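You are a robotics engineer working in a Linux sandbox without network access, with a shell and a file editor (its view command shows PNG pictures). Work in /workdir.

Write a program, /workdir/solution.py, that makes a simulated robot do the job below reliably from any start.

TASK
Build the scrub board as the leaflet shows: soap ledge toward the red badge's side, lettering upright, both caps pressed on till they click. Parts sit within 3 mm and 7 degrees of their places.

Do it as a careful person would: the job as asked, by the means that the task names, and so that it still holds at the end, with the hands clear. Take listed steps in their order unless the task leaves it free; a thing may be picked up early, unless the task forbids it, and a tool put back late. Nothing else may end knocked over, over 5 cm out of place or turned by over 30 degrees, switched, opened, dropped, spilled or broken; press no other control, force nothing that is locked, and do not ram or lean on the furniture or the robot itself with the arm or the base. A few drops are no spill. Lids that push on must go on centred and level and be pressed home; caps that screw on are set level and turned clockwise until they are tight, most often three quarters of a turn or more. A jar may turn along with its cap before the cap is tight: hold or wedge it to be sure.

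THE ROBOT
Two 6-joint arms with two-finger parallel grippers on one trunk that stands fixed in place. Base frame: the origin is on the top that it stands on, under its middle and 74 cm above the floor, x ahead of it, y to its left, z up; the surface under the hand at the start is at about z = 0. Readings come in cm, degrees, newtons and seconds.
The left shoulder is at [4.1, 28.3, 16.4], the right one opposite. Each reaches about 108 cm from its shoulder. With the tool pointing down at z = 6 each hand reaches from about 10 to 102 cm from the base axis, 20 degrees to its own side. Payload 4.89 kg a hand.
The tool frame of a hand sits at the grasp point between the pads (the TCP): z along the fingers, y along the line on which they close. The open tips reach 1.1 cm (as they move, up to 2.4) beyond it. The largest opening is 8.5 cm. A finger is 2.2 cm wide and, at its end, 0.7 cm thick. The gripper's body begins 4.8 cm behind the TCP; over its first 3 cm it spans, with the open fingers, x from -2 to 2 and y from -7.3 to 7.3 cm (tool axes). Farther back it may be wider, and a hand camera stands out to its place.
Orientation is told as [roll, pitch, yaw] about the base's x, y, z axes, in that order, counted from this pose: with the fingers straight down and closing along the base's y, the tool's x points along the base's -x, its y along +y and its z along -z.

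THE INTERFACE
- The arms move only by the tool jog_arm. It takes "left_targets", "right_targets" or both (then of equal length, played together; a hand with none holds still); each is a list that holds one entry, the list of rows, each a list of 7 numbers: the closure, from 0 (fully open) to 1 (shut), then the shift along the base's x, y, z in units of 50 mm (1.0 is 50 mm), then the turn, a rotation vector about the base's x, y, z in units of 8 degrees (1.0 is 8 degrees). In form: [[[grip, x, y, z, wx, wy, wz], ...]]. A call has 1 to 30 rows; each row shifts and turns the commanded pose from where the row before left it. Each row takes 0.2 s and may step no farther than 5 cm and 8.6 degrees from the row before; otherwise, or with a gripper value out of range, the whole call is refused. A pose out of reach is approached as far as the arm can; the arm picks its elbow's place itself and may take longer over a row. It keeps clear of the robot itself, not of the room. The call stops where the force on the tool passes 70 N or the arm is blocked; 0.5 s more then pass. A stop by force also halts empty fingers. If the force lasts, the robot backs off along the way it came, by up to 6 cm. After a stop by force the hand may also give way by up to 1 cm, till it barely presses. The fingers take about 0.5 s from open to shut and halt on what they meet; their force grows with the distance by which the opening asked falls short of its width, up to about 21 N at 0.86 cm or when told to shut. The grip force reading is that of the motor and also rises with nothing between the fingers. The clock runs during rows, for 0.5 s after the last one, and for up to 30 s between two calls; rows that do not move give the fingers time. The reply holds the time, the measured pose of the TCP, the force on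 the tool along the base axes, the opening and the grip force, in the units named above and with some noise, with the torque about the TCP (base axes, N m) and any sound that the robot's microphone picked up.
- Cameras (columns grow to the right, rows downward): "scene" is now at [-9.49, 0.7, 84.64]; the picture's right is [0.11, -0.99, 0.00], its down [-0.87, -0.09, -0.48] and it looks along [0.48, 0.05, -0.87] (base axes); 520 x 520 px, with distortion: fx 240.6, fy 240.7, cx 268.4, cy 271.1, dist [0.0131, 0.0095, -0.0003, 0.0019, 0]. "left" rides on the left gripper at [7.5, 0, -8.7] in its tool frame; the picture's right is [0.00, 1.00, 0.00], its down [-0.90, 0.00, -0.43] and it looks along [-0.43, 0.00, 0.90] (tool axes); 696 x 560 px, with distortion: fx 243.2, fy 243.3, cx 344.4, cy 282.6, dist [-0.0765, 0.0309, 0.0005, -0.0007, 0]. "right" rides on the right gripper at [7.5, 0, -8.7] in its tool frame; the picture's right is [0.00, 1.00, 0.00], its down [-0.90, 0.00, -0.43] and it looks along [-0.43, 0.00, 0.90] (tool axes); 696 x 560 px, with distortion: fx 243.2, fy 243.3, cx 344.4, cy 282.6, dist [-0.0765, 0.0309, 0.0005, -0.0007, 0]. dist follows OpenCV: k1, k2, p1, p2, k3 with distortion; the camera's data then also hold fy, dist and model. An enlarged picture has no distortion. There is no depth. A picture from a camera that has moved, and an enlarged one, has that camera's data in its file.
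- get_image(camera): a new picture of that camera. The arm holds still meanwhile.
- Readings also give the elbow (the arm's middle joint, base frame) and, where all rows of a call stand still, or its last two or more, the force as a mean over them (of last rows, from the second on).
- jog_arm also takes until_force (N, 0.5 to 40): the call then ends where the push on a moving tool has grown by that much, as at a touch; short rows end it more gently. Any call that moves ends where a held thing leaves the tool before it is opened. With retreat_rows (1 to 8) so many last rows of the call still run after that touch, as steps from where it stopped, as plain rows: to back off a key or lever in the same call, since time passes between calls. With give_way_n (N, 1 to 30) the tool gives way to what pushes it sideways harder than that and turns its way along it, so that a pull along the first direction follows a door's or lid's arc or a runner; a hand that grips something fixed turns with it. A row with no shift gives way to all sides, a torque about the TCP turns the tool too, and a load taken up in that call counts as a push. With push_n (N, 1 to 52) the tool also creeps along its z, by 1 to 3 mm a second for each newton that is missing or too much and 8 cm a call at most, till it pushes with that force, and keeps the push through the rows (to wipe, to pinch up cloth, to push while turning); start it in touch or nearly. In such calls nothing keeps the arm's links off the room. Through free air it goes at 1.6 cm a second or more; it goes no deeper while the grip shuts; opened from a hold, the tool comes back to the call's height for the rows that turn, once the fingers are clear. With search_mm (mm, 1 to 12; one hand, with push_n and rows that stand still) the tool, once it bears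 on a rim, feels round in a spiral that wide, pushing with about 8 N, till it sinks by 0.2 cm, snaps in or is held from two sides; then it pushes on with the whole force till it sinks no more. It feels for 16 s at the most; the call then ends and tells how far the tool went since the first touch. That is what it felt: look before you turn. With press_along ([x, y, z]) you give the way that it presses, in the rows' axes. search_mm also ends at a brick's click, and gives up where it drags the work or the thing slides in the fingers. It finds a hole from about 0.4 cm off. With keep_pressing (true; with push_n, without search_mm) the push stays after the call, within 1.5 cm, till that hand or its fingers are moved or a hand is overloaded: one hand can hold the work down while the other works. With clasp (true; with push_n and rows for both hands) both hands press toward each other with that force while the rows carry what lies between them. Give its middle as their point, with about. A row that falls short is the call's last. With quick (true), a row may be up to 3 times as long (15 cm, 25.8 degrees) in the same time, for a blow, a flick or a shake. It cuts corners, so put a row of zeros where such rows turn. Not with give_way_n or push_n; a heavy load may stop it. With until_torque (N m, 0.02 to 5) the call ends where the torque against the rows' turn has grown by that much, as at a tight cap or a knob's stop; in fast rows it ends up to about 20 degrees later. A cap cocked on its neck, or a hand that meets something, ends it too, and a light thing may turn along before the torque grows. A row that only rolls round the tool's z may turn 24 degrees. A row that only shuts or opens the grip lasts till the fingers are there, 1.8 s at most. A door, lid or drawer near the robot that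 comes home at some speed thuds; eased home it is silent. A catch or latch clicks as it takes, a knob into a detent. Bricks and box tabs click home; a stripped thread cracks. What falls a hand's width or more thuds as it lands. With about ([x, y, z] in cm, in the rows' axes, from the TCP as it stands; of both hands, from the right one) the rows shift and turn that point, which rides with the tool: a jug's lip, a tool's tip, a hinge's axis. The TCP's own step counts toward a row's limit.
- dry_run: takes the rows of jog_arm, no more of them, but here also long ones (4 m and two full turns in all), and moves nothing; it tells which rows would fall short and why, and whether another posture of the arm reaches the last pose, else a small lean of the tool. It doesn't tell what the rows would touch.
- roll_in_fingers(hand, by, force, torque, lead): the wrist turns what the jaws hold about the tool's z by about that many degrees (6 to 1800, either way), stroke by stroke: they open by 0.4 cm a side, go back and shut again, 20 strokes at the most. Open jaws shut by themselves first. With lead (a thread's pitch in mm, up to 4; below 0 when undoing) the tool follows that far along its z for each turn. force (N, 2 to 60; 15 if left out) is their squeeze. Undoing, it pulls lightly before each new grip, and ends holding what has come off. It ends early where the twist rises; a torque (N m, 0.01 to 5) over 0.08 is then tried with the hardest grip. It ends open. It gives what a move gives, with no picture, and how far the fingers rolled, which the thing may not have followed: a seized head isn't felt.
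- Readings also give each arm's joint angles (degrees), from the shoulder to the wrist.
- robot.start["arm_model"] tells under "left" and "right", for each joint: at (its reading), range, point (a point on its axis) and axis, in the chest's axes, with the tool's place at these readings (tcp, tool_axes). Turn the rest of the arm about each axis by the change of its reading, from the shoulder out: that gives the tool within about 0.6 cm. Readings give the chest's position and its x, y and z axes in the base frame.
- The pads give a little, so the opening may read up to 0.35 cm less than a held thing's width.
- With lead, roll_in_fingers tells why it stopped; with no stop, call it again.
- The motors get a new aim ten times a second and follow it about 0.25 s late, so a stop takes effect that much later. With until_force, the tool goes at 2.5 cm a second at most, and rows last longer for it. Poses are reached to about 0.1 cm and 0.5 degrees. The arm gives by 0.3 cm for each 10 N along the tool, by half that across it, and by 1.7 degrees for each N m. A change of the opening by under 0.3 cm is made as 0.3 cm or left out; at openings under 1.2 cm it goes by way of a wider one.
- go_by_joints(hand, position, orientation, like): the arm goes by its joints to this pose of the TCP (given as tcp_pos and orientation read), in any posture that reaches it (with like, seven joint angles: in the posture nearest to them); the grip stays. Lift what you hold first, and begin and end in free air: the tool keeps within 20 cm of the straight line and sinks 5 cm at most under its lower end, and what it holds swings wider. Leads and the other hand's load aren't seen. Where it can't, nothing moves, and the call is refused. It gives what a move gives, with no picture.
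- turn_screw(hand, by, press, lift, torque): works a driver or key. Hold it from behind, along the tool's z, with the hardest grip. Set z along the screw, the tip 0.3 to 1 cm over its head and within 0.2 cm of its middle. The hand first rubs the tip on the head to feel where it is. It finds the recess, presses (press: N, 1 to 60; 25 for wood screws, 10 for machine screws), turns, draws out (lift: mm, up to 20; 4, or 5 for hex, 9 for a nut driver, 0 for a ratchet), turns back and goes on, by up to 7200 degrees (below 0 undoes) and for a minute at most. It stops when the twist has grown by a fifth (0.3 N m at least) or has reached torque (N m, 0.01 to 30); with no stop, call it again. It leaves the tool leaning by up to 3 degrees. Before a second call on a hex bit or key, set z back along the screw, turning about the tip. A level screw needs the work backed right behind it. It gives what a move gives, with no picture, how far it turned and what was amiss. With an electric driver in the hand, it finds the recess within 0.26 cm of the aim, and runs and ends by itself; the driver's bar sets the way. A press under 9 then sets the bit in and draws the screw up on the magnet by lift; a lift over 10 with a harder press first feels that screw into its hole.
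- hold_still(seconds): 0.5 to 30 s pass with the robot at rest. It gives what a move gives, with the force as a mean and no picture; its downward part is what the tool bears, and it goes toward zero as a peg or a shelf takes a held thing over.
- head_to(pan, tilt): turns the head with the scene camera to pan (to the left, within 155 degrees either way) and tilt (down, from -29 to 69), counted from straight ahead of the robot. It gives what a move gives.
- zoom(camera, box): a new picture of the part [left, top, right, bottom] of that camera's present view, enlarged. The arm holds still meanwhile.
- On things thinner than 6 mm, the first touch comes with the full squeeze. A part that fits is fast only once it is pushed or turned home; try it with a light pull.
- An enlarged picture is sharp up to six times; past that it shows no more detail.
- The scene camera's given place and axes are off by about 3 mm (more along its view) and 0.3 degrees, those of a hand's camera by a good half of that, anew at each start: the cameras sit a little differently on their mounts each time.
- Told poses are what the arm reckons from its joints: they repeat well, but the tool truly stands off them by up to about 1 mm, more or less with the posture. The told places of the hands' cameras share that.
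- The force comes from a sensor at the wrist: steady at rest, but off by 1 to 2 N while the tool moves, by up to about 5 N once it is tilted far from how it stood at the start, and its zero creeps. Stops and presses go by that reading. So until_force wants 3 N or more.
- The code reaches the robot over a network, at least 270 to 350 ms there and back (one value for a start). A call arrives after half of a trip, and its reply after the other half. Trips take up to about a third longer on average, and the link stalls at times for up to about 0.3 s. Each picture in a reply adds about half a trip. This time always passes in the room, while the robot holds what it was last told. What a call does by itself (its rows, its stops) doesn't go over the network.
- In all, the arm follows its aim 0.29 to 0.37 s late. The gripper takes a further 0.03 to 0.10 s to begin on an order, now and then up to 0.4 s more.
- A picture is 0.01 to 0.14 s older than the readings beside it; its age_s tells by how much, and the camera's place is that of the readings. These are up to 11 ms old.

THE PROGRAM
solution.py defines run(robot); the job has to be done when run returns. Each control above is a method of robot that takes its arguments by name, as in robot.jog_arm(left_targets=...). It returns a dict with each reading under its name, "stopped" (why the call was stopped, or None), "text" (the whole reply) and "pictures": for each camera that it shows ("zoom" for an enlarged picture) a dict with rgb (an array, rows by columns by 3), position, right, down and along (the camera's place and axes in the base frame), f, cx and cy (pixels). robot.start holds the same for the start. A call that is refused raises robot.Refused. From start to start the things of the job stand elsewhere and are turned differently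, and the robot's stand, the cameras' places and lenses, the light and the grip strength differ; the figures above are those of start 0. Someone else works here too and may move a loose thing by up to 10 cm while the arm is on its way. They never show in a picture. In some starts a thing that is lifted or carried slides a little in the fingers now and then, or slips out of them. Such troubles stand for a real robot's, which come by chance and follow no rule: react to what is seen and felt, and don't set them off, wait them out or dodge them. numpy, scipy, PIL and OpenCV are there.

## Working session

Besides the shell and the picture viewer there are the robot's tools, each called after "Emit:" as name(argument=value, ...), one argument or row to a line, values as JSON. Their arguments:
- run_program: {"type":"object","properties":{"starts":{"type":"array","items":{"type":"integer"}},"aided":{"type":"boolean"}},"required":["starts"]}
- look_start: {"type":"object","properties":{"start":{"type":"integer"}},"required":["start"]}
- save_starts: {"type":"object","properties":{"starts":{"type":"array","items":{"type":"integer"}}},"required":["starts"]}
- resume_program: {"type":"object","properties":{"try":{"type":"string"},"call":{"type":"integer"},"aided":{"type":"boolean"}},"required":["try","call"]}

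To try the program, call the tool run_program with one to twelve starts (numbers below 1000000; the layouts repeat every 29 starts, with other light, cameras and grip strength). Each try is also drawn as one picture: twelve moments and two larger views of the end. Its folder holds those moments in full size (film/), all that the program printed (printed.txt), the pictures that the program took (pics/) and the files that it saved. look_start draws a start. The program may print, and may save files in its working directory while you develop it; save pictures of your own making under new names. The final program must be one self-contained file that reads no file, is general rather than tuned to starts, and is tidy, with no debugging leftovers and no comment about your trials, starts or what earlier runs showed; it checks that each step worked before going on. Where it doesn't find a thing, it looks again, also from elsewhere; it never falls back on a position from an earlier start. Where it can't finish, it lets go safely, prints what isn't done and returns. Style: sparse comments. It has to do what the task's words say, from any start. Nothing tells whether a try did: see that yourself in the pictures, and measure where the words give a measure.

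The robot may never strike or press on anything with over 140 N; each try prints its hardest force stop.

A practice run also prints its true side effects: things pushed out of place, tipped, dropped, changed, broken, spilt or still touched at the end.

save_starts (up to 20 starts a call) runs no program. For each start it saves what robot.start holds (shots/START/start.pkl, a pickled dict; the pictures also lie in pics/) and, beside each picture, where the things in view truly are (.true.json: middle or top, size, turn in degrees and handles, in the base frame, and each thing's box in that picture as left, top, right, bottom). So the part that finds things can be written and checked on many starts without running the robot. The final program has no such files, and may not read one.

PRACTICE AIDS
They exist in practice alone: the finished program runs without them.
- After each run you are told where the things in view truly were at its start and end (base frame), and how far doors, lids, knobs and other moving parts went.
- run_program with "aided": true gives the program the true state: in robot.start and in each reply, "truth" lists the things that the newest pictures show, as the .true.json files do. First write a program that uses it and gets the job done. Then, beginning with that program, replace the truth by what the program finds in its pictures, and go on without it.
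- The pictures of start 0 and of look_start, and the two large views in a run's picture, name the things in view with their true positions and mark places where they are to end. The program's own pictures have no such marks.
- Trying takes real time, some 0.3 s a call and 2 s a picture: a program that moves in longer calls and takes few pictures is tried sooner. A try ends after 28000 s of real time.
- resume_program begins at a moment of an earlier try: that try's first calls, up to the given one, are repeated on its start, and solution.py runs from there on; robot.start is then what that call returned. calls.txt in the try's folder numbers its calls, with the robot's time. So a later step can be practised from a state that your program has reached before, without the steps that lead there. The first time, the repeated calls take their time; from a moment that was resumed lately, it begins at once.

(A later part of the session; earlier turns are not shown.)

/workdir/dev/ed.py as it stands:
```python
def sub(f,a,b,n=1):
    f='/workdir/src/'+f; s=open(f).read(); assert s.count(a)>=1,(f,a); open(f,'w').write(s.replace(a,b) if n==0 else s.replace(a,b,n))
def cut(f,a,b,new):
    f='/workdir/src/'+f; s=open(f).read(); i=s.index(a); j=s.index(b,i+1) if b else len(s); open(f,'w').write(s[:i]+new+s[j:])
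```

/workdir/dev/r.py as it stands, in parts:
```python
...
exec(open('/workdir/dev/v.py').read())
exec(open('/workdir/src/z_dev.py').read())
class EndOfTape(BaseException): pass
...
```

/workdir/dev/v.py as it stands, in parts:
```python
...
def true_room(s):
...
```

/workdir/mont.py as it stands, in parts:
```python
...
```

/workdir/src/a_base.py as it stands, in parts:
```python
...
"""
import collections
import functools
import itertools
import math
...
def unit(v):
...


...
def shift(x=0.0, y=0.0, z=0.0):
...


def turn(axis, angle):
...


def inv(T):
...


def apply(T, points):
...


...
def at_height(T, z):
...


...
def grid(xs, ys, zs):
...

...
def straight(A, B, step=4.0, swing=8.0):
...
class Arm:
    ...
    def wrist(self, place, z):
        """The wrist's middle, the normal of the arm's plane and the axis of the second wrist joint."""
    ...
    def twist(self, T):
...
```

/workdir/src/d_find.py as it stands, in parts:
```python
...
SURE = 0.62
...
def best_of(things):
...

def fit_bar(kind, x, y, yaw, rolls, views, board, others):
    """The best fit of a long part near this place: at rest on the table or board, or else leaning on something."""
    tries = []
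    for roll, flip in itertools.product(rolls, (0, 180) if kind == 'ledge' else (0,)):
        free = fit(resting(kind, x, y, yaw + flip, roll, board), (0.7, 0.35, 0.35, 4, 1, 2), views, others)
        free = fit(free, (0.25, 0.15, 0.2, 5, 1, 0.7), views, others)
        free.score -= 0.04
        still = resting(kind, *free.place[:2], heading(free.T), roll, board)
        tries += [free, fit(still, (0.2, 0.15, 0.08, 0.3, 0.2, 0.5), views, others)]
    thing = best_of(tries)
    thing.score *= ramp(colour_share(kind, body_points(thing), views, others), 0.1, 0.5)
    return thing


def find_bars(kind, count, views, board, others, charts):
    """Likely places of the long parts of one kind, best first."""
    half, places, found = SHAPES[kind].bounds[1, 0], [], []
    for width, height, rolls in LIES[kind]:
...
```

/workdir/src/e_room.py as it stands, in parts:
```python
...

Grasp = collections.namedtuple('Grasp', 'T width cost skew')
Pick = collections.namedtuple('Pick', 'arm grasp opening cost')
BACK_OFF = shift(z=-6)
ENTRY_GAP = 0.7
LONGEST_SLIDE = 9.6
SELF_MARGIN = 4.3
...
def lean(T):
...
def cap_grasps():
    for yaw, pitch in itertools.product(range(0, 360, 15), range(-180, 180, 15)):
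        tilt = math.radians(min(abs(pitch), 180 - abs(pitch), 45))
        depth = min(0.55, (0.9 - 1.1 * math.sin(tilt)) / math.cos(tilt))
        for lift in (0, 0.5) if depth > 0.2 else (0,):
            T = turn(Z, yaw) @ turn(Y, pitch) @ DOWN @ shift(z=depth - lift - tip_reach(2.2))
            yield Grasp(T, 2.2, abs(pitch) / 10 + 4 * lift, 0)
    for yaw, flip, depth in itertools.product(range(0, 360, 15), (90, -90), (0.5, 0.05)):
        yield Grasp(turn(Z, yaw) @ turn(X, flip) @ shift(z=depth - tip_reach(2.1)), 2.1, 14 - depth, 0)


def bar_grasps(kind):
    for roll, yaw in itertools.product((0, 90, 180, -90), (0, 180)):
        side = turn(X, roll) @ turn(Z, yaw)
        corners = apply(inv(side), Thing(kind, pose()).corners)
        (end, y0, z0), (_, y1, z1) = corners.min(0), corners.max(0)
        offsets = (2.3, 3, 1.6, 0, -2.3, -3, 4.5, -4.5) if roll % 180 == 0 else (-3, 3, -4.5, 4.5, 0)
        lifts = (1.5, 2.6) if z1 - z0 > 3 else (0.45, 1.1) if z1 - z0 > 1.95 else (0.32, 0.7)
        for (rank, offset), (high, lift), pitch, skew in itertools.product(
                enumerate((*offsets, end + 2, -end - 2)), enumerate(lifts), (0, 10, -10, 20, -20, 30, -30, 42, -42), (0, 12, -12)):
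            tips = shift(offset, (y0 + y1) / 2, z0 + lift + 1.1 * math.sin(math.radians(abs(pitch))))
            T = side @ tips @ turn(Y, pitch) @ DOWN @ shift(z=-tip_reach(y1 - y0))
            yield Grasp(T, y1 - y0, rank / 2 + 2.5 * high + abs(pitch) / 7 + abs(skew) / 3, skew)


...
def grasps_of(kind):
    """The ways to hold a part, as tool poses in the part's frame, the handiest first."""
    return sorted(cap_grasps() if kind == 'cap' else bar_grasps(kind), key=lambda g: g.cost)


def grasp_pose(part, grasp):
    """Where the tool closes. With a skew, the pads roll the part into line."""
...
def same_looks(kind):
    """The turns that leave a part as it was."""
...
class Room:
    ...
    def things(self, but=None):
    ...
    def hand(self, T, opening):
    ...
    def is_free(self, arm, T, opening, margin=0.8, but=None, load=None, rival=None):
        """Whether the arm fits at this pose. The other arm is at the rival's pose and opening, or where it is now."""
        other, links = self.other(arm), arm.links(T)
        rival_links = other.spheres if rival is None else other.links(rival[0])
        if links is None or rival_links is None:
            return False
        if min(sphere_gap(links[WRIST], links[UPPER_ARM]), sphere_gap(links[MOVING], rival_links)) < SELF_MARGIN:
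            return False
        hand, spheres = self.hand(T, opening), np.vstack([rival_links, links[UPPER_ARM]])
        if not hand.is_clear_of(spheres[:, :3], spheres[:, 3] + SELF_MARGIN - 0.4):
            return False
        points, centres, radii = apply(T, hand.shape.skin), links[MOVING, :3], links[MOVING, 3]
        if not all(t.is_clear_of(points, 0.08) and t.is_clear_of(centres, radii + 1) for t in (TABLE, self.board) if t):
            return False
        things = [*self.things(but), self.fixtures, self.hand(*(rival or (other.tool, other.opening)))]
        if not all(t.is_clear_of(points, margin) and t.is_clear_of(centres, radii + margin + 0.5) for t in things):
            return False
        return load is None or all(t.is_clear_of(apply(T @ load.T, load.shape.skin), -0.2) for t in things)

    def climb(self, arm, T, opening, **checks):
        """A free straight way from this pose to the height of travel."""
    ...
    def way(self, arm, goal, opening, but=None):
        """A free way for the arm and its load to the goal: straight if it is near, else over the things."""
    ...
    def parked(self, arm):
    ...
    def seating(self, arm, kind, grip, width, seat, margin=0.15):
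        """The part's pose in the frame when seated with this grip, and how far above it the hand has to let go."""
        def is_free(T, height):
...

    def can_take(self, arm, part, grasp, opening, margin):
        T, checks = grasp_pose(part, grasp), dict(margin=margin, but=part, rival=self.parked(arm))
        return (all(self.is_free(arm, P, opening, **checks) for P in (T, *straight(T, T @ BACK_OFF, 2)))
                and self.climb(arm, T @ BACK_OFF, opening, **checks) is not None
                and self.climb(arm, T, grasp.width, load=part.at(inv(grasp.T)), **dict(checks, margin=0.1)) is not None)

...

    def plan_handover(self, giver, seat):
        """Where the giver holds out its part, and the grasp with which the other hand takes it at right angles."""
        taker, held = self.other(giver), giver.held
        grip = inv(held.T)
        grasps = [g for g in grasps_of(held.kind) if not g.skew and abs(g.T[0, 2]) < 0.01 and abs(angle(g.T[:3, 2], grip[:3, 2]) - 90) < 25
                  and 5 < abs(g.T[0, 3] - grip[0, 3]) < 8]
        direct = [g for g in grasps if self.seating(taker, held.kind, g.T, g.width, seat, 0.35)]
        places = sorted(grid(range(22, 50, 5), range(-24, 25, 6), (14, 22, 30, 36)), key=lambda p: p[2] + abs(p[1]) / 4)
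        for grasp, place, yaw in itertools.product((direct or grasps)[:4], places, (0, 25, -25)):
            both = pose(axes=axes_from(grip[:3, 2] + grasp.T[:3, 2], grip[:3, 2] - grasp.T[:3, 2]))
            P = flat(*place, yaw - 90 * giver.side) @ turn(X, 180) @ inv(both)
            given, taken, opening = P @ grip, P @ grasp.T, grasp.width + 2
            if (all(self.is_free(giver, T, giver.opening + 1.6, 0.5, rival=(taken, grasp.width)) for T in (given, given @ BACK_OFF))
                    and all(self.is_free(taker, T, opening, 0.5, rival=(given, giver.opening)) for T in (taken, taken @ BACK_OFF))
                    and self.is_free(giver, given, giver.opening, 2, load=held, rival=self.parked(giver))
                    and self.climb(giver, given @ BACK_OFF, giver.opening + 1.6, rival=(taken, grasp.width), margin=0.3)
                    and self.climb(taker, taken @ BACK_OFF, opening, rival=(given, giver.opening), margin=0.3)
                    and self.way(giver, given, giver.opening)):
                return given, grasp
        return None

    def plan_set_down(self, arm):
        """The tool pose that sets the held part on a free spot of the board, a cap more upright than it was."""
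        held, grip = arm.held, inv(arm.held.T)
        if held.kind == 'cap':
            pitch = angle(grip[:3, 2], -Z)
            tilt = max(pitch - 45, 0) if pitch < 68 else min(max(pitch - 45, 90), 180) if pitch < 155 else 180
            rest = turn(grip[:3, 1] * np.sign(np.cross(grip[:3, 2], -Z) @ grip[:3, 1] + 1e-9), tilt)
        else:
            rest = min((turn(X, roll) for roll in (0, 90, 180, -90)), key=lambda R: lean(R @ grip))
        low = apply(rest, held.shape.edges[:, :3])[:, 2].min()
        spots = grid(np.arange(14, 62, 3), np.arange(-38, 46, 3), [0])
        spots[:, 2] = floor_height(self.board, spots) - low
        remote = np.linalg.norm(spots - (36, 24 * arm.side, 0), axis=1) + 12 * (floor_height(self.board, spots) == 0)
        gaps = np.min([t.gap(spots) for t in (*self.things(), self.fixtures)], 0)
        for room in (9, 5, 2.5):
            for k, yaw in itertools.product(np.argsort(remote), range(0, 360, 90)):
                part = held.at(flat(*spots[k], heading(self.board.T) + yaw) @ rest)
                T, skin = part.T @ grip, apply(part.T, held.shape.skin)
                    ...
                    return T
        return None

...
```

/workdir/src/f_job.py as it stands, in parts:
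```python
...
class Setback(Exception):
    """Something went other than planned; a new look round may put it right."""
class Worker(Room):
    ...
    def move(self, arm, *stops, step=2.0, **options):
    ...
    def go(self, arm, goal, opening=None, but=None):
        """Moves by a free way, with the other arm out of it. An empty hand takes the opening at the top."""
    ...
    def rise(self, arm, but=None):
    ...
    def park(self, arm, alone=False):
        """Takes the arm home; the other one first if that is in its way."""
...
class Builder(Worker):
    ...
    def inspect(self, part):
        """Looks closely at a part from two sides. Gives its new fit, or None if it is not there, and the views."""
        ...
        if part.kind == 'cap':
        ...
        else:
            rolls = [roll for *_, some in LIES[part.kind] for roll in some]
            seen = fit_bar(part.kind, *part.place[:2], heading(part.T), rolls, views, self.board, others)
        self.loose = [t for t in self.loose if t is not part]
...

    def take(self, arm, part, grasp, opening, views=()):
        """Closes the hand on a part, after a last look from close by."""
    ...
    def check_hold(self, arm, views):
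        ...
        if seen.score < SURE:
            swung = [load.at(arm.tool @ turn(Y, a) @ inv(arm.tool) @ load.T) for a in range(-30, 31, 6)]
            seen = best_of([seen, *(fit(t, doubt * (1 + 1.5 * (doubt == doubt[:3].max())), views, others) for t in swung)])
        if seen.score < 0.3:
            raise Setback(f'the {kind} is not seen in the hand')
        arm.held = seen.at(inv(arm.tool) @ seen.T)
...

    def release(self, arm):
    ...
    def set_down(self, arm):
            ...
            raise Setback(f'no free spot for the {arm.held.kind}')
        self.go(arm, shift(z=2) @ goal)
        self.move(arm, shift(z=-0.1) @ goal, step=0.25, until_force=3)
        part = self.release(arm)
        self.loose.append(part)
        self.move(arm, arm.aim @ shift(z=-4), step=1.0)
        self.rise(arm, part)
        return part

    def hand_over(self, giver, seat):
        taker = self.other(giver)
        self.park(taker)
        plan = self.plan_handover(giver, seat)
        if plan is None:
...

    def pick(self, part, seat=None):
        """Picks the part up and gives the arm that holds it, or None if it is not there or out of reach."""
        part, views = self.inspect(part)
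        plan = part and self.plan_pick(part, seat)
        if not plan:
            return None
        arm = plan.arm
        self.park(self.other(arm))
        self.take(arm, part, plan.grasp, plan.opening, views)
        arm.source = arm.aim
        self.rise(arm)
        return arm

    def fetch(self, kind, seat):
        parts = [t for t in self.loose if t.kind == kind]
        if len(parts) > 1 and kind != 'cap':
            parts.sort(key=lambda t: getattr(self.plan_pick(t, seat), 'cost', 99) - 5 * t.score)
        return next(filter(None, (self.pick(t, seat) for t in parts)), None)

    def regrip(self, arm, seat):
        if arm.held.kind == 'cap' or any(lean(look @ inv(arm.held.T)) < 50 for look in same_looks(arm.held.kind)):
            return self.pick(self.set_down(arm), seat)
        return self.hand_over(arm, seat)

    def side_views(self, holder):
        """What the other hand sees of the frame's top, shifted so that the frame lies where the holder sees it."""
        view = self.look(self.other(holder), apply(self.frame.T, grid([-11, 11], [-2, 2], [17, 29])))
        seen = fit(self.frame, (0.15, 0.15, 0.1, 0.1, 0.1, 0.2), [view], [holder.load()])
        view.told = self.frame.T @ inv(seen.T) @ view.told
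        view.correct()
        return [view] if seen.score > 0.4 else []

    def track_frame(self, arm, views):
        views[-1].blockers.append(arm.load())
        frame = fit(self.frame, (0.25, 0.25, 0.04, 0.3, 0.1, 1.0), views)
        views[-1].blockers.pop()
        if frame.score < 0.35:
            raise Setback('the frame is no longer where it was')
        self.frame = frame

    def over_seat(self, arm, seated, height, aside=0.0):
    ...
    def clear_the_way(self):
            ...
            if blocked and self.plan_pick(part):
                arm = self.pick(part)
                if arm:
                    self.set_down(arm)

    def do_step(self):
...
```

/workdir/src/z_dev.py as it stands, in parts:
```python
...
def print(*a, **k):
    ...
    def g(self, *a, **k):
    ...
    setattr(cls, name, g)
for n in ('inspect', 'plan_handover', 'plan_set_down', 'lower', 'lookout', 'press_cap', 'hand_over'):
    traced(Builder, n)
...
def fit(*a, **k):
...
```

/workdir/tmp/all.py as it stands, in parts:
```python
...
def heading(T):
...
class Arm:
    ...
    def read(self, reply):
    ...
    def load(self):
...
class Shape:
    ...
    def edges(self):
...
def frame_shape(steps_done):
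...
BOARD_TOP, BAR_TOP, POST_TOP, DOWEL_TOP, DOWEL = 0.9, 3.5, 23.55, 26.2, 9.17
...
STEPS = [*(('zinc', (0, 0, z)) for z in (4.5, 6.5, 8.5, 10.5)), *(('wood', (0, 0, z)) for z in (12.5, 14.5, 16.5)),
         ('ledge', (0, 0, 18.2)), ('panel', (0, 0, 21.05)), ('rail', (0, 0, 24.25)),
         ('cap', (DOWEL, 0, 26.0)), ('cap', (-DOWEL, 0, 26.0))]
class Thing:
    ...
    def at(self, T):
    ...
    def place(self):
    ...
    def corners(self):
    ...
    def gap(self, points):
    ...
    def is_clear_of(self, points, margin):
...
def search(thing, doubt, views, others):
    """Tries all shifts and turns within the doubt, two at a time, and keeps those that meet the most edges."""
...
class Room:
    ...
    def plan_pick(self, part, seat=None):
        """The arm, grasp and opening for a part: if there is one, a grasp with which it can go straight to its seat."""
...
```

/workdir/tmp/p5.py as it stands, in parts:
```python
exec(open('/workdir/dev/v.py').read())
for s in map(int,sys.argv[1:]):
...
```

View /workdir/tmp/a.png

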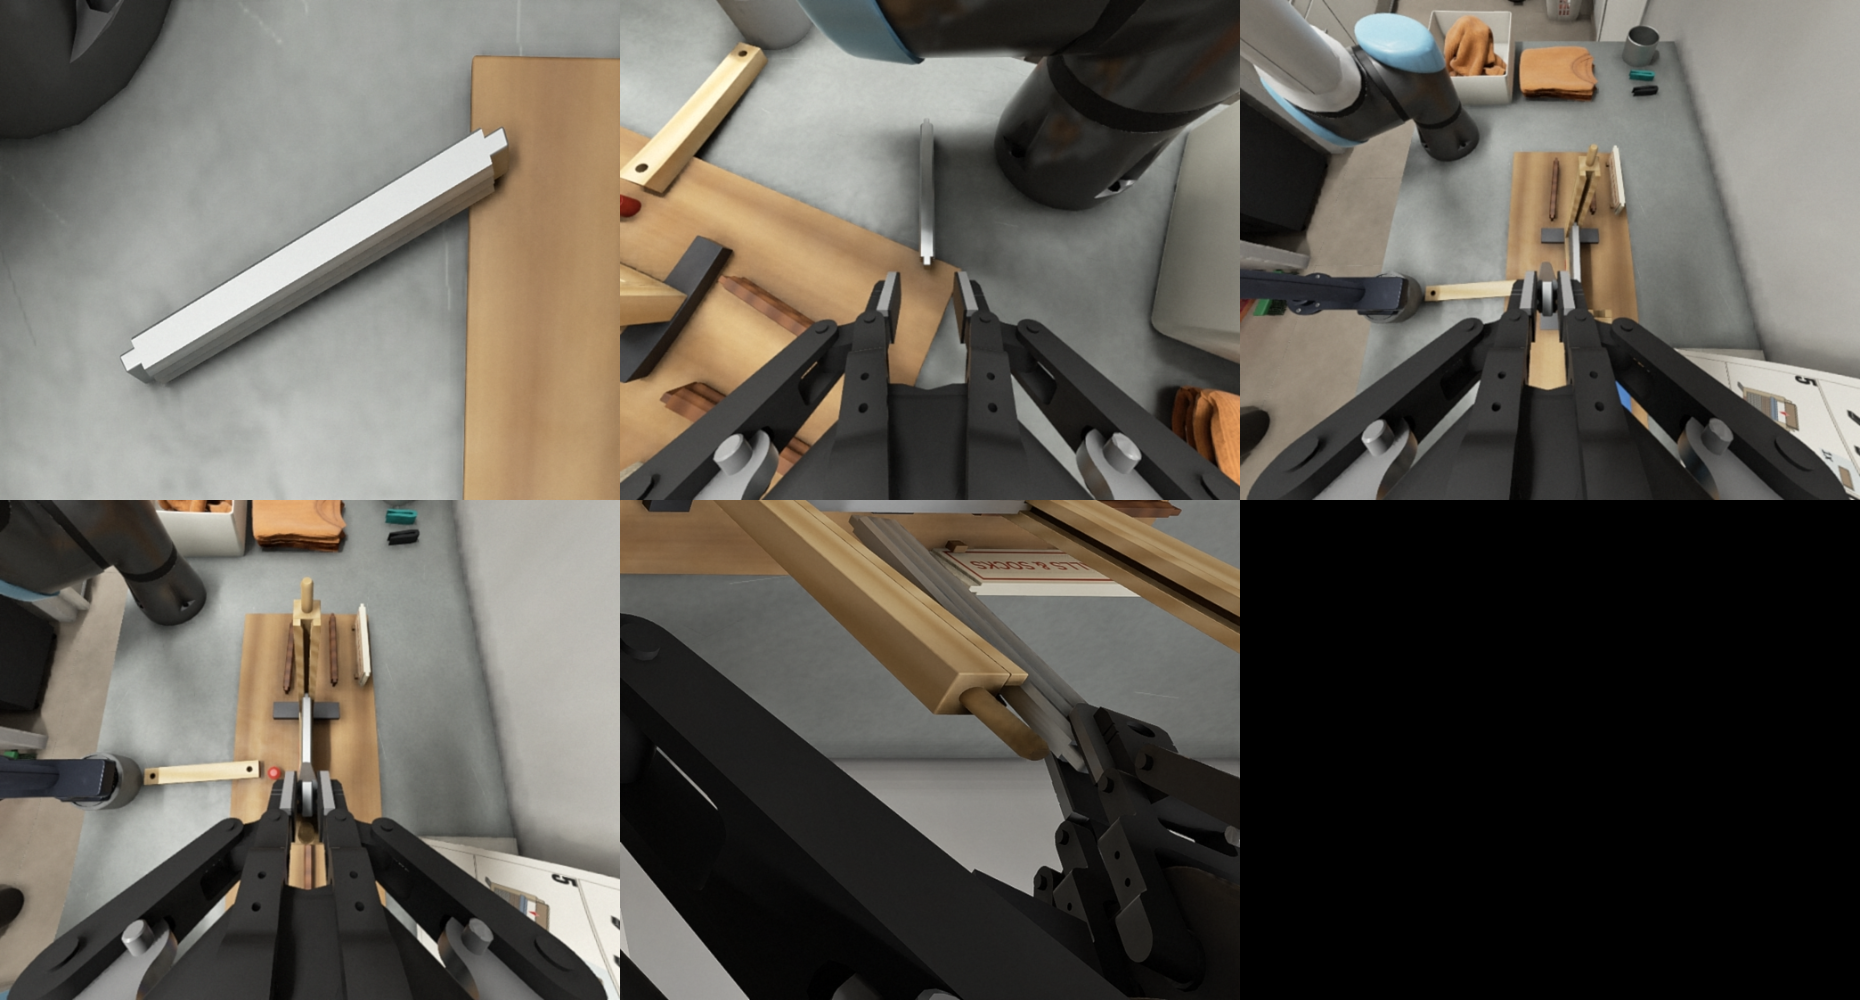

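```bash
cd /workdir && cat > tmp/q.py <<'EOF'
import re,glob,collections,numpy as np
from scipy.spatial.transform import Rotation
def parse(s):
    v=[float(x) for x in re.split(r'[ |]+',s.strip('()'))]
    T=np.eye(4);T[:3,3]=v[:3];T[:3,:3]=Rotation.from_euler('ZYX',v[3:],degrees=True).as_matrix();return T
res=collections.defaultdict(list)
for f in sorted(glob.glob('runs/01[4-9]*/log.txt')+glob.glob('runs/02*/log.txt')):
    G=None
    for l in open(f):
        m=re.search(r'take \[\w+, (\w+) .*?G\[(\(.*?\))',l)
        if m: kind,G=m[1],parse(m[2]); continue
        m=re.search(r'hold \[.*?\] (\w+) ([\d.]+) (\(.*?\))',l)
        if m and G is not None:
            D=parse(m[3])@G; a=Rotation.from_matrix(D[:3,:3]).as_rotvec(degrees=True)[1]
            tip=G[:3,3]+2.0*G[:3,2]
            res[kind,round(abs(tip[0]),1),round(np.degrees(np.arcsin(abs(G[0,2]))))].append(round(a,1)); G=None
for k in sorted(res): print(k,res[k])
EOF
python3 tmp/q.py | sed 's/np.float64//g; s/[()]//g'
```

```text
Traceback (most recent call last):
  File "/workdir/tmp/q.py", line 11, in <module>
    if m: kind,G=m[1],parse(m[2]); continue
                      ~~~~~^^^^^^
  File "/workdir/tmp/q.py", line 5, in parse
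    T=np.eye(4);T[:3,3]=v[:3];T[:3,:3]=Rotation.from_euler('ZYX',v[3:],degrees=True).as_matrix();return T
                                       ~~~~~~~~~~~~~~~~~~~^^^^^^^^^^^^^^^^^^^^^^^^^^
  File "scipy/spatial/transform/_rotation.pyx", line 1428, in scipy.spatial.transform._rotation.Rotation.from_euler
  File "scipy/spatial/transform/_rotation.pyx", line 541, in scipy.spatial.transform._rotation._format_angles
ValueError: Expected `angles` to be at most 2-dimensional with width equal to number of axes specified, got (0,) for shape
```

```bash
cd /workdir && sed -i "s#glob.glob('runs/01\[4-9\]\*/log.txt')#glob.glob('runs/01[6-9]*/log.txt')#" tmp/q.py && python3 tmp/q.py | sed 's/np.float64//g; s/[()]//g'
```

```text
'cap', 0.0, 0 [-2.7, -0.7, -0.6, -3.4, -1.3, -1.9, -0.4, -0.3, 0.1, -0.2, -0.1, -1.5, -0.3, -1.8, -0.1]
'cap', 0.0, 11 [0.3]
'cap', 0.0, 13 [1.5, 0.3, -0.3]
'cap', 0.0, 14 [-0.1]
'ledge', 2.3, 0 [0.0, 0.2, 0.1, 0.0, -0.4, 0.1, 0.3]
'panel', 2.3, 0 [0.1, 0.2, -0.5, 0.5, -1.8, 2.4]
'panel', 3.0, 0 [1.6]
'rail', 2.3, 0 [0.1, -0.7, -0.7]
'rail', 2.5, 20 [-0.7]
'rail', 2.5, 30 [-0.5]
'rail', 3.2, 20 [-0.4]
'rail', 8.8, 0 [0.0]
'wood', 2.3, 0 [-0.1, -0.1, 0.0, 0.5, -0.2, 0.9, 0.0, -0.3, 0.3, 1.3, 1.1, 0.8, 0.9, 1.0, 2.2, 1.5, -0.1, 0.8, 0.5, 0.4, 0.3, -1.7, -0.4]
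'wood', 2.4, 10 [0.0, -0.0]
'wood', 3.0, 0 [-0.2]
'wood', 3.1, 10 [1.8]
'zinc', 2.3, 0 [-0.1, -0.4, -0.2, -0.3, -0.1, 0.4, 0.3, 0.6, -0.6, -1.7, -0.4, -0.3, -1.5, -1.3, -0.4, -1.7, -1.2, -0.4, -0.7, 0.3, 0.5, 0.1, -0.2, 1.0, -1.4, -1.5, -1.0, -2.0, 0.6, -1.2, -2.9, 0.3, 0.4, 0.5, -0.4]
'zinc', 2.4, 10 [0.2, -1.6]
'zinc', 2.5, 20 [0.2, 0.8, -0.3]
'zinc', 2.6, 30 [0.6]
'zinc', 3.1, 10 [-0.5]
'zinc', 3.2, 20 [-2.2, -2.7]
'zinc', 6.3, 42 [5.4]
```

```bash
cd /workdir && cat tmp/p1.py; cat > tmp/p6.py <<'EOF'
exec(open('/workdir/dev/v.py').read())
def lever(g): return abs((g.T[:3,3]+2*g.T[:3,2])[0])
for s in map(int,sys.argv[1:]):
    R=true_room(s); out=[]
    for p in R.loose:
        if p.kind=='cap': continue
        k=[i for i,(kk,_) in enumerate(STEPS) if kk==p.kind][-1]
        R.frame=Thing('frame',R.frame.T,frame_shape(k))
        keep=R.loose; order=['zinc','wood','ledge','panel','rail','cap']
        R.loose=[t for t in keep if order.index(t.kind)>=order.index(p.kind)]
        pl=R.plan_pick(p,STEPS[k][1]); R.loose=keep
        if pl is None or lever(pl.grasp)>3.5 or pl.cost>30 and p.kind!='panel':
            out.append('%s (%.1f %.1f %.0f) '%(p.kind,*p.place[:2],heading(p.T))+('None' if pl is None else '%s lever %.1f pitch %.0f cost %.0f'%(pl.arm.name,lever(pl.grasp),np.degrees(np.arcsin(abs(pl.grasp.T[0,2]))),pl.cost)))
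    print(s,len(R.loose),'; '.join(out),flush=True)
EOF
(timeout 550 python3 tmp/p6.py $(seq 0 2 28) > tmp/o1.txt 2>&1 &  timeout 550 python3 tmp/p6.py $(seq 1 2 28) > tmp/o2.txt 2>&1; wait); cat tmp/o1.txt tmp/o2.txt | sort -n
```

```text
exec(open('dev/v.py').read())
for s in map(int,sys.argv[1:]):
    R=true_room(s); out=[]; t0=time.time()
    for i,(kind,seat) in enumerate(STEPS):
        R.frame=Thing('frame',R.frame.T,frame_shape(i))
        parts=[t for t in R.loose if t.kind==kind]
        if not parts: out.append(kind+':none'); continue
        ps=[(R.plan_pick(t,seat),t) for t in parts]
        p,part=min(ps,key=lambda o:o[0][1].cost+(0 if R.seating(o[0][0],kind,o[0][1].T,o[0][1].width,seat) else 20) if o[0] else 99)
        if not p: out.append('%s:FAIL(%.0f,%.0f)'%(kind,*part.place[:2])); R.loose.remove(part); continue
        arm,g,op=p; R.loose.remove(part); se=R.seating(arm,kind,g.T,g.width,seat)
        txt=arm.name[0]+('' if g.cost==0 else '%.1f'%g.cost)+('t' if op-g.width<1.5 else '')
        if not R.way(arm,part.T@g.T@BACK_OFF,op): txt+='NOWAY'
        arm.held=part.at(inv(g.T)); arm.opening=arm.width=g.width; arm.aim=arm.tool=R.climb(arm,part.T@g.T,g.width,margin=.1)[-1]
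        if not se:
            if kind=='cap' or lean(g.T)<50: txt+='[%s sd %s]'%(kind,R.plan_set_down(arm) is not None)
            else:
                h=R.plan_handover(arm,seat); txt+='[%s ho %s]'%(kind,h and h[0][:3,3].round())
        else:
            if i==0: txt+='/%.1f'%se[1]
            if not R.way(arm,at_height(R.frame.T@shift(0,5,0)@se[0]@g.T,TRAVEL_Z),g.width): txt+='NOWAY2'
        arm.held=None; arm.tool=arm.aim=arm.home
        out.append(txt)
    print(s,' '.join(out),'%.0fs'%(time.time()-t0),flush=True)
0 12 
1 12 
2 12 
3 12 zinc (13.4 28.5 8) left lever 4.8 pitch 42 cost 39; wood (43.0 25.4 -90) left lever 6.0 pitch 0 cost 7
4 12 
5 12 
6 12 wood (47.2 28.1 -92) left lever 4.7 pitch 20 cost 12; rail (11.1 -3.9 -102) right lever 8.8 pitch 0 cost 4
7 12 
8 12 
9 12 
10 12 
11 12 
12 12 zinc (16.9 30.4 -157) left lever 6.3 pitch 42 cost 41; zinc (36.5 26.5 -91) left lever 6.0 pitch 0 cost 10; rail (17.1 1.5 -177) None
13 12 
14 12 
15 12 
16 12 
17 12 
18 12 
19 12 zinc (37.1 25.2 -90) left lever 5.9 pitch 10 cost 6
20 12 
21 12 rail (12.1 1.1 -89) left lever 8.8 pitch 0 cost 8
22 12 
23 12 
24 12 zinc (15.5 27.4 14) left lever 4.8 pitch 42 cost 39; rail (11.8 -5.2 -107) right lever 8.8 pitch 0 cost 4
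25 12 
26 12 panel (54.3 28.4 -96) left lever 4.5 pitch 0 cost 32
27 12 zinc (16.9 31.5 -125) left lever 3.3 pitch 42 cost 37
28 12 
```

```bash
cd /workdir && cat > tmp/q2.py <<'EOF'
import pickle,re,sys
for st in (204,215):
    d='runs/017_start%d'%st
    L=pickle.load(open(d+'/log.pkl','rb'))
    for l in open(d+'/log.txt'):
        m=re.search(r'#(\d+) take \[(\w+), (\w+)',l)
        if m:
            i,h=int(m[1]),m[2]
            print(st,m[3],[ (L[j][0][:3],L[j][2].get(h+'_contact_force',[0]*3)[2],L[j][2].get(h+'_ft_torque')) for j in (i-4,i,i+2)], L[i][2].get(h+'_grip_force'))
EOF
python3 tmp/q2.py; python3 - <<'EOF'
import json,glob
print(json.dumps(json.load(open(glob.glob('/workdir/shots/12/pics/000_scene*.true.json')[0]))['things'][:2]))
EOF
```

```text
204 zinc [('get', 0, None), ('jog', -0.8, [0.02, 0.07, 0.0]), ('get', 0, None)] 43.6
204 zinc [('get', 0, None), ('jog', -1.0, [-0.04, -0.02, -0.02]), ('get', 0, None)] 43.9
204 zinc [('get', 0, None), ('jog', -0.7, [0.06, 0.03, 0.01]), ('get', 0, None)] 43.7
204 zinc [('get', 0, None), ('jog', 0.9, [-0.11, -0.16, -0.09]), ('get', 0, None)] 43.6
204 wood [('get', 0, None), ('jog', -0.4, [0.07, -0.06, -0.03]), ('get', 0, None)] 44.3
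204 wood [('get', 0, None), ('jog', -0.7, [0.1, -0.11, -0.02]), ('get', 0, None)] 43.8
204 wood [('get', 0, None), ('jog', -0.4, [0.07, 0.08, -0.02]), ('get', 0, None)] 43.4
204 ledge [('get', 0, None), ('jog', -0.7, [0.08, 0.05, -0.03]), ('get', 0, None)] 43.1
204 panel [('get', 0, None), ('jog', 0.2, [-0.03, -0.12, -0.02]), ('jog', -1.6, [-0.04, -0.01, 0.0])] 43.8
204 panel [('get', 0, None), ('jog', -0.9, [0.2, 0.08, 0.04]), ('jog', -0.9, [0.18, 0.07, 0.03])] 43.4
204 rail [('get', 0, None), ('jog', 0.1, [-0.04, -0.19, -0.1]), ('get', 0, None)] 44.0
204 rail [('get', 0, None), ('jog', -0.4, [-0.07, -0.17, -0.01]), ('get', 0, None)] 43.8
204 cap [('get', 0, None), ('jog', 0.5, [-0.11, -0.22, -0.04]), ('get', 0, None)] 44.0
204 cap [('get', 0, None), ('jog', 0.4, [-0.01, -0.27, -0.06]), ('get', 0, None)] 43.8
215 zinc [('get', 0, None), ('jog', -0.9, [0.02, -0.03, 0.02]), ('get', 0, None)] 20.4
215 zinc [('get', 0, None), ('jog', -1.7, [0.03, -0.01, 0.02]), ('get', 0, None)] 20.8
215 zinc [('get', 0, None), ('jog', -1.2, [0.16, 0.25, 0.04]), ('get', 0, None)] 20.9
215 zinc [('get', 0, None), ('jog', 0.4, [0.05, -0.07, -0.01]), ('get', 0, None)] 20.5
215 wood [('get', 0, None), ('jog', -1.4, [0.07, 0.06, -0.03]), ('get', 0, None)] 20.7
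[{"name": "scrub board frame", "centre": [36.2, 4.3, 14.0], "size": [20.8, 12.4, 26.2], "yaw": -91.0, "tilt": 0, "foot_top_z": [0.9, 27.1], "box": [187, 218, 287, 360]}, {"name": "zinc slat", "centre": [17.0, 30.4, 1.5], "size": [16.0, 1.3, 2.0], "yaw": -157.0, "tilt": 4, "foot_top_z": [0.0, 3.0], "box": [213, 478, 262, 492]}]
```

```bash
cd /workdir && cat > tmp/e1.py <<'EOF'
exec(open('dev/ed.py').read())
E='e_room.py'; F='f_job.py'
sub(E,"""'Grasp', 'T width cost skew')
Pick = collections.namedtuple('Pick', 'arm grasp opening cost')
""","""'Grasp', 'T width cost skew firm', defaults=(0, True))
Pick = collections.namedtuple('Pick', 'arm grasp opening cost drag', defaults=(None,))
""")
sub(E,"BACK_OFF = shift(z=-6)\n","BACK_OFF = shift(z=-6)\nSKIM = shift(z=1.2)\n")
sub(E,"abs(pitch) / 10 + 4 * lift, 0)","abs(pitch) / 10 + 4 * lift)")
sub(E,"2.1, 14 - depth, 0)","2.1, 14 - depth)")
sub(E,"abs(skew) / 3, skew)","abs(skew) / 3, skew, abs(offset) < 4)")
sub(E,'''    """The ways to hold a part, as tool poses in the part's frame, the handiest first."""''',
'''    """The ways to hold a part, as tool poses in the part's frame, the handiest first.
    Only a firm grasp, near the middle, keeps the part from swinging down."""''')
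sub(E,"""        return load is None or all(t.is_clear_of(apply(T @ load.T, load.shape.skin), -0.2) for t in things)
""","""        load = load and load.at(T @ load.T)
        return not load or (load.is_clear_of(spheres[:, :3], spheres[:, 3] - 1.5)
                            and all(t.is_clear_of(apply(load.T, load.shape.skin), -0.2) for t in things))
""")
cut(E,"    def can_take(self","    def plan_handover",'''    def reaches(self, arm, part, grasp, opening, margin):
        T, checks = grasp_pose(part, grasp), dict(margin=margin, but=part, rival=self.parked(arm))
        return (all(self.is_free(arm, P, opening, **checks) for P in (T, *straight(T, T @ BACK_OFF, 2)))
                and self.climb(arm, T @ BACK_OFF, opening, **checks) is not None)

    def lifts(self, pick, part):
        return self.climb(pick.arm, grasp_pose(part, pick.grasp), pick.grasp.width, margin=0.1, but=part,
                          load=part.at(inv(pick.grasp.T)), rival=self.parked(pick.arm)) is not None

    def picks(self, part, grasps, wanted=lambda grasp: True):
        """Those of the grasps that an arm can reach: the roomy ones first, then the tight ones."""
        options = []
        for arm, grasp in itertools.product(self.arms, grasps):
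            T = grasp_pose(part, grasp)
            level = 0.15 if part.kind == 'cap' else abs((part.T @ grasp.T)[2, 1]) if grasp.skew else 0.6
            if lean(T) < 49 and abs(T[2, 1]) < level and arm.wrist(T[:3, 3], T[:3, 2]):
                options.append((grasp.cost + abs(arm.twist(T)) / 200 + 0.6 * (arm.side * part.place[1] < 0), arm, grasp))
        options.sort(key=lambda o: o[0])
        for (extra, margin, play), (cost, arm, grasp) in itertools.product(((0, 0.7, 2.0), (3, 0.25, 1.3)), options):
            if wanted(grasp) and self.reaches(arm, part, grasp, grasp.width + play, margin):
                yield Pick(arm, grasp, grasp.width + play, cost + extra)

    def plan_pick(self, part, seat=None):
        """How to pick a part up: if there is one, with a grasp by which it can go straight to its seat."""
        def suits(grasp):
            return seat and min(lean(look @ grasp.T) for look in same_looks(part.kind)[:4]) < 36

        detour = None
        for pick in self.picks(part, [g for g in grasps_of(part.kind) if g.firm], lambda g: not detour or suits(g)):
            if self.lifts(pick, part):
                if not seat or suits(pick.grasp) and self.seating(pick.arm, part.kind, pick.grasp.T, pick.grasp.width, seat, 0.35):
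                    return pick
                detour = detour or pick._replace(cost=pick.cost + 30)
        return detour

    def plan_drag(self, part):
        """How to drag a part, just off the ground, to a place where it can be picked up."""
        picks = list(itertools.islice(self.picks(part, grasps_of(part.kind)), 12))
        handy = [g for g in grasps_of(part.kind) if g.firm and not g.skew and lean(part.T @ g.T) < 33][:24]
        moves = sorted(grid(range(-12, 13, 3), range(-12, 13, 3), (0, 25, -25, 50, -50)), key=lambda m: math.hypot(*m / (1, 1, 6)))
        rest = copy.copy(self)
        rest.loose = [t for t in self.loose if t is not part]
        for x, y, yaw in moves[1:] if picks else ():
            drag = shift(x, y) @ shift(*part.place) @ turn(Z, yaw) @ shift(*-part.place)
            moved = part.at(drag @ part.T)
            if not all(t.is_clear_of(apply(moved.T, part.shape.skin), 2.5) for t in (*rest.things(), self.fixtures)):
                continue
            pick = next((p for p in picks if self.drags(p, part, drag)), None)
            moved.T = shift(z=BOARD_TOP + 0.1 - min(moved.corners[:, 2].min(), BOARD_TOP)) @ moved.T
            if pick and any(rest.lifts(p, moved) for p in rest.picks(moved, handy) if p.opening > p.grasp.width + 1.5):
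                return pick._replace(drag=drag)
        return None

    def drags(self, pick, part, drag):
        T = SKIM @ grasp_pose(part, pick.grasp)
        checks = dict(margin=0.2, but=part, rival=self.parked(pick.arm), load=part.at(inv(T) @ shift(z=0.2) @ part.T))
        return (self.is_free(pick.arm, drag @ T, pick.grasp.width + 1.6, **checks)
                and all(self.is_free(pick.arm, P, pick.grasp.width, **checks) for P in straight(T, drag @ T, 1.0, 5.0)))

''')
sub('a_base.py',"import collections\n","import collections\nimport copy\n")
sub(E,"""        low = apply(rest, held.shape.edges[:, :3])[:, 2].min()
""","""        low = min(apply(rest, held.shape.edges[:, :3])[:, 2].min(),
                  apply(rest @ grip, self.hand(grip, arm.opening).shape.skin)[:, 2].min() + 0.1)
""")
cut(F,"        self.go(arm, shift(z=2) @ goal)\n","    def hand_over",'''        self.go(arm, shift(z=2) @ goal)
        return self.lay_down(arm, goal[2, 3] - 0.1)

    def lay_down(self, arm, lowest):
        self.move(arm, at_height(arm.aim, lowest), step=0.25, until_force=3)
        part = self.release(arm)
        self.loose.append(part)
        self.move(arm, arm.aim @ shift(z=-4), step=1.0)
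        self.rise(arm, part)
        return part

''')
cut(F,"    def pick(self, part, seat=None):","    def regrip(self",'''    def pick(self, part, seat=None):
        """Picks the part up, if need be after dragging it out. Gives the arm that holds it, or None if there is no way."""
        for _ in range(3):
            seen, views = self.inspect(part)
            if seen is None:
                raise Setback(f'the {part.kind} is not where it was')
            plan = self.plan_pick(seen, seat) or self.plan_drag(seen)
            if plan is None:
                break
            arm = plan.arm
            self.park(self.other(arm))
            self.take(arm, seen, plan.grasp, plan.opening, views)
            arm.source = arm.aim
            if plan.drag is None:
                self.rise(arm)
                return arm
            self.move(arm, SKIM @ arm.source, step=0.4)
            self.move(arm, SKIM @ plan.drag @ arm.source, step=0.5, until_force=8)
            part = self.lay_down(arm, arm.source[2, 3] - BOARD_TOP)
        return None

    def put_aside(self, part):
        arm = self.pick(part)
        return arm and self.set_down(arm)

    def fetch(self, kind, seat):
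        """Picks up the handiest part of this kind; parts that lie in its way are put aside."""
        for _ in range(4):
            parts = [t for t in self.loose if t.kind == kind]
            if len(parts) > 1 and kind != 'cap':
                parts.sort(key=lambda t: getattr(self.plan_pick(t, seat), 'cost', 99) - 5 * t.score)
            arm = next(filter(None, (self.pick(t, seat) for t in parts)), None)
            if arm or not parts:
                return arm
            gaps = {t: min(p.gap(apply(t.T, t.shape.skin)).min() for p in parts) for t in self.loose if t.kind != kind}
            if not any(self.put_aside(t) for t in sorted(gaps, key=gaps.get) if gaps[t] < 7):
                break
        return None

''')
sub(F,"""                arm = self.pick(part)
                if arm:
                    self.set_down(arm)
""","""                self.put_aside(part)
""")
sub(F,"""            swung = [load.at(arm.tool @ turn(Y, a) @ inv(arm.tool) @ load.T) for a in range(-30, 31, 6)]
            seen = best_of([seen, *(fit(t, doubt * (1 + 1.5 * (doubt == doubt[:3].max())), views, others) for t in swung)])
""","""            swung = [load.at(arm.tool @ turn(Y, a) @ inv(arm.tool) @ load.T) for a in range(-30, 31, 6)]
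            other = best_of(fit(t, doubt * (1 + 1.5 * (doubt == doubt[:3].max())), views, others) for t in swung)
            seen = other if other.score > seen.score + 0.04 else seen
""")
sub('d_find.py',"""    thing = best_of(tries)
    thing.score *= ramp""","""    thing = best_of(tries)
    for tilt in (-14, -9, -5, 5, 9, 14) if thorough and thing.score < SURE else ():
        leaning = shift(z=thing.shape.bounds[1, 0] * math.sin(math.radians(abs(tilt)))) @ at_height(thing.T, thing.T[2, 3] - 0.3)
        leaning[:3, :3] = turn(unit(np.cross(Z, thing.T[:3, 0])), tilt)[:3, :3] @ leaning[:3, :3]
        tries.append(fit(fit(thing.at(leaning), (0.7, 0.5, 0.5, 6, 2, 2), views, others), (0.25, 0.15, 0.2, 5, 1, 0.7), views, others))
        tries[-1].score -= 0.06
    thing = best_of(tries)
    thing.score *= ramp""")
sub('d_find.py',"def fit_bar(kind, x, y, yaw, rolls, views, board, others):","def fit_bar(kind, x, y, yaw, rolls, views, board, others, thorough=False):")
sub(F,"heading(part.T), rolls, views, self.board, others)","heading(part.T), rolls, views, self.board, others, True)")
sub('z_dev.py',"'inspect', 'plan_handover',","'inspect', 'plan_drag', 'put_aside', 'plan_handover',")
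EOF
python3 tmp/e1.py && ./build.sh && cat > tmp/p6.py <<'EOF'
exec(open('/workdir/dev/v.py').read())
def lever(g): return abs((g.T[:3,3]+2*g.T[:3,2])[0])
for s in map(int,sys.argv[1:]):
    R=true_room(s); out=[]
    for p in R.loose:
        k=[i for i,(kk,_) in enumerate(STEPS) if kk==p.kind][-1]
        R.frame=Thing('frame',R.frame.T,frame_shape(k))
        keep=R.loose; order=['zinc','wood','ledge','panel','rail','cap']
        R.loose=[t for t in keep if order.index(t.kind)>=order.index(p.kind)]
        t0=time.time(); pl=R.plan_pick(p,STEPS[k][1]); t1=time.time()
        if pl is None:
            pl=R.plan_drag(p)
            out.append('%s (%.1f %.1f %.0f) '%(p.kind,*p.place[:2],heading(p.T))+('None' if pl is None else '%s lever %.1f pitch %.0f drag %s %.0f'%(pl.arm.name,lever(pl.grasp),np.degrees(np.arcsin(abs(pl.grasp.T[0,2]))),(apply(pl.drag,p.place)-p.place)[:2],heading(pl.drag)))+' %.0f+%.0fs'%(t1-t0,time.time()-t1))
        R.loose=keep
    print(s,'; '.join(out),flush=True)
EOF
(timeout 550 python3 tmp/p6.py 0 6 12 20 24 26 > tmp/o1.txt 2>&1 &  timeout 550 python3 tmp/p6.py 3 9 19 21 27 23 > tmp/o2.txt 2>&1; wait); cat tmp/o1.txt tmp/o2.txt | sort -n
```

```text
1745 solution.py
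0 
3 zinc (13.4 28.5 8) left lever 4.8 pitch 42 drag [ 3. -6.] 0 1+4s; wood (43.0 25.4 -90) left lever 6.0 pitch 0 drag [-3.  0.] 0 2+3s
6 rail (11.1 -3.9 -102) right lever 8.8 pitch 0 drag [ 0. -3.] 0 2+3s
9 cap (51.7 -6.0 76) None 0+0s
12 zinc (16.9 30.4 -157) left lever 6.3 pitch 42 drag [ 3. -6.] 0 1+4s; zinc (36.5 26.5 -91) None 2+6s; rail (17.1 1.5 -177) left lever 2.4 pitch 10 drag [ 3. -0.] 50 32+1s
19 zinc (37.1 25.2 -90) None 2+9s
20 cap (42.6 -14.8 -148) None 0+0s
21 rail (12.1 1.1 -89) left lever 8.8 pitch 0 drag [3. 6.] 0 3+7s
23 
24 zinc (15.5 27.4 14) None 1+8s; rail (11.8 -5.2 -107) right lever 8.7 pitch 10 drag [ 0. -3.] 0 2+2s
26 
27 
```

```bash
cd /workdir && cat >> dev/v.py <<'EOF'
def topview(R,extra=(),S=7):
    im=np.full((int(75*S),int(100*S),3),235,np.uint8)
    px=lambda P:np.column_stack([(52-P[:,1])*S,(68-P[:,0])*S]).astype(np.int32)
    col=dict(board=(220,190,140),frame=(150,110,40),zinc=(130,130,140),wood=(110,60,30),ledge=(40,70,200),panel=(255,255,255),rail=(240,230,160),cap=(220,20,20),leaflet=(200,200,255),fixtures=(90,90,90),hand=(0,160,0))
    for t in [R.board,R.fixtures,*R.things(),*extra]:
        for b in t.shape.boxes:
            if t.kind=='fixtures' and b[0,2]>50: continue
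            h=cv2.convexHull(px(apply(t.T,grid(*b.T))))
            if t.kind!='hand': cv2.fillConvexPoly(im,h,col[t.kind])
            cv2.polylines(im,[h],True,(0,0,0) if t.kind!='hand' else col['hand'],1)
    for a in R.arms: cv2.circle(im,tuple(px(a.base[None])[0]),int(6.4*S),(60,60,60),-1)
    return im
EOF
cat > tmp/p7.py <<'EOF'
exec(open('/workdir/dev/v.py').read())
ims=[]
for s in map(int,sys.argv[1:]):
    R=true_room(s); im=topview(R,S=6); cv2.putText(im,str(s),(10,30),0,1,(0,0,255),2); ims.append(im); print(s,[a.base for a in R.arms])
while len(ims)%3: ims.append(ims[0]*0)
cv2.imwrite('tmp/a.png',np.vstack([np.hstack(ims[i:i+3]) for i in range(0,len(ims),3)])[...,::-1])
EOF
python3 tmp/p7.py 3 9 12 19 20 24
```

```text
3 [array([ 5.99, 42.  , 16.39]), array([  5.99, -42.  ,  16.39])]
9 [array([ 6. , 42. , 16.4]), array([  6. , -42. ,  16.4])]
12 [array([ 6.  , 42.  , 16.39]), array([  6.  , -42.  ,  16.39])]
19 [array([ 6.01, 42.  , 16.39]), array([  6.01, -42.  ,  16.39])]
20 [array([ 6.01, 42.01, 16.41]), array([  6.01, -41.99,  16.41])]
24 [array([ 5.99, 42.  , 16.41]), array([  5.99, -42.  ,  16.41])]
```

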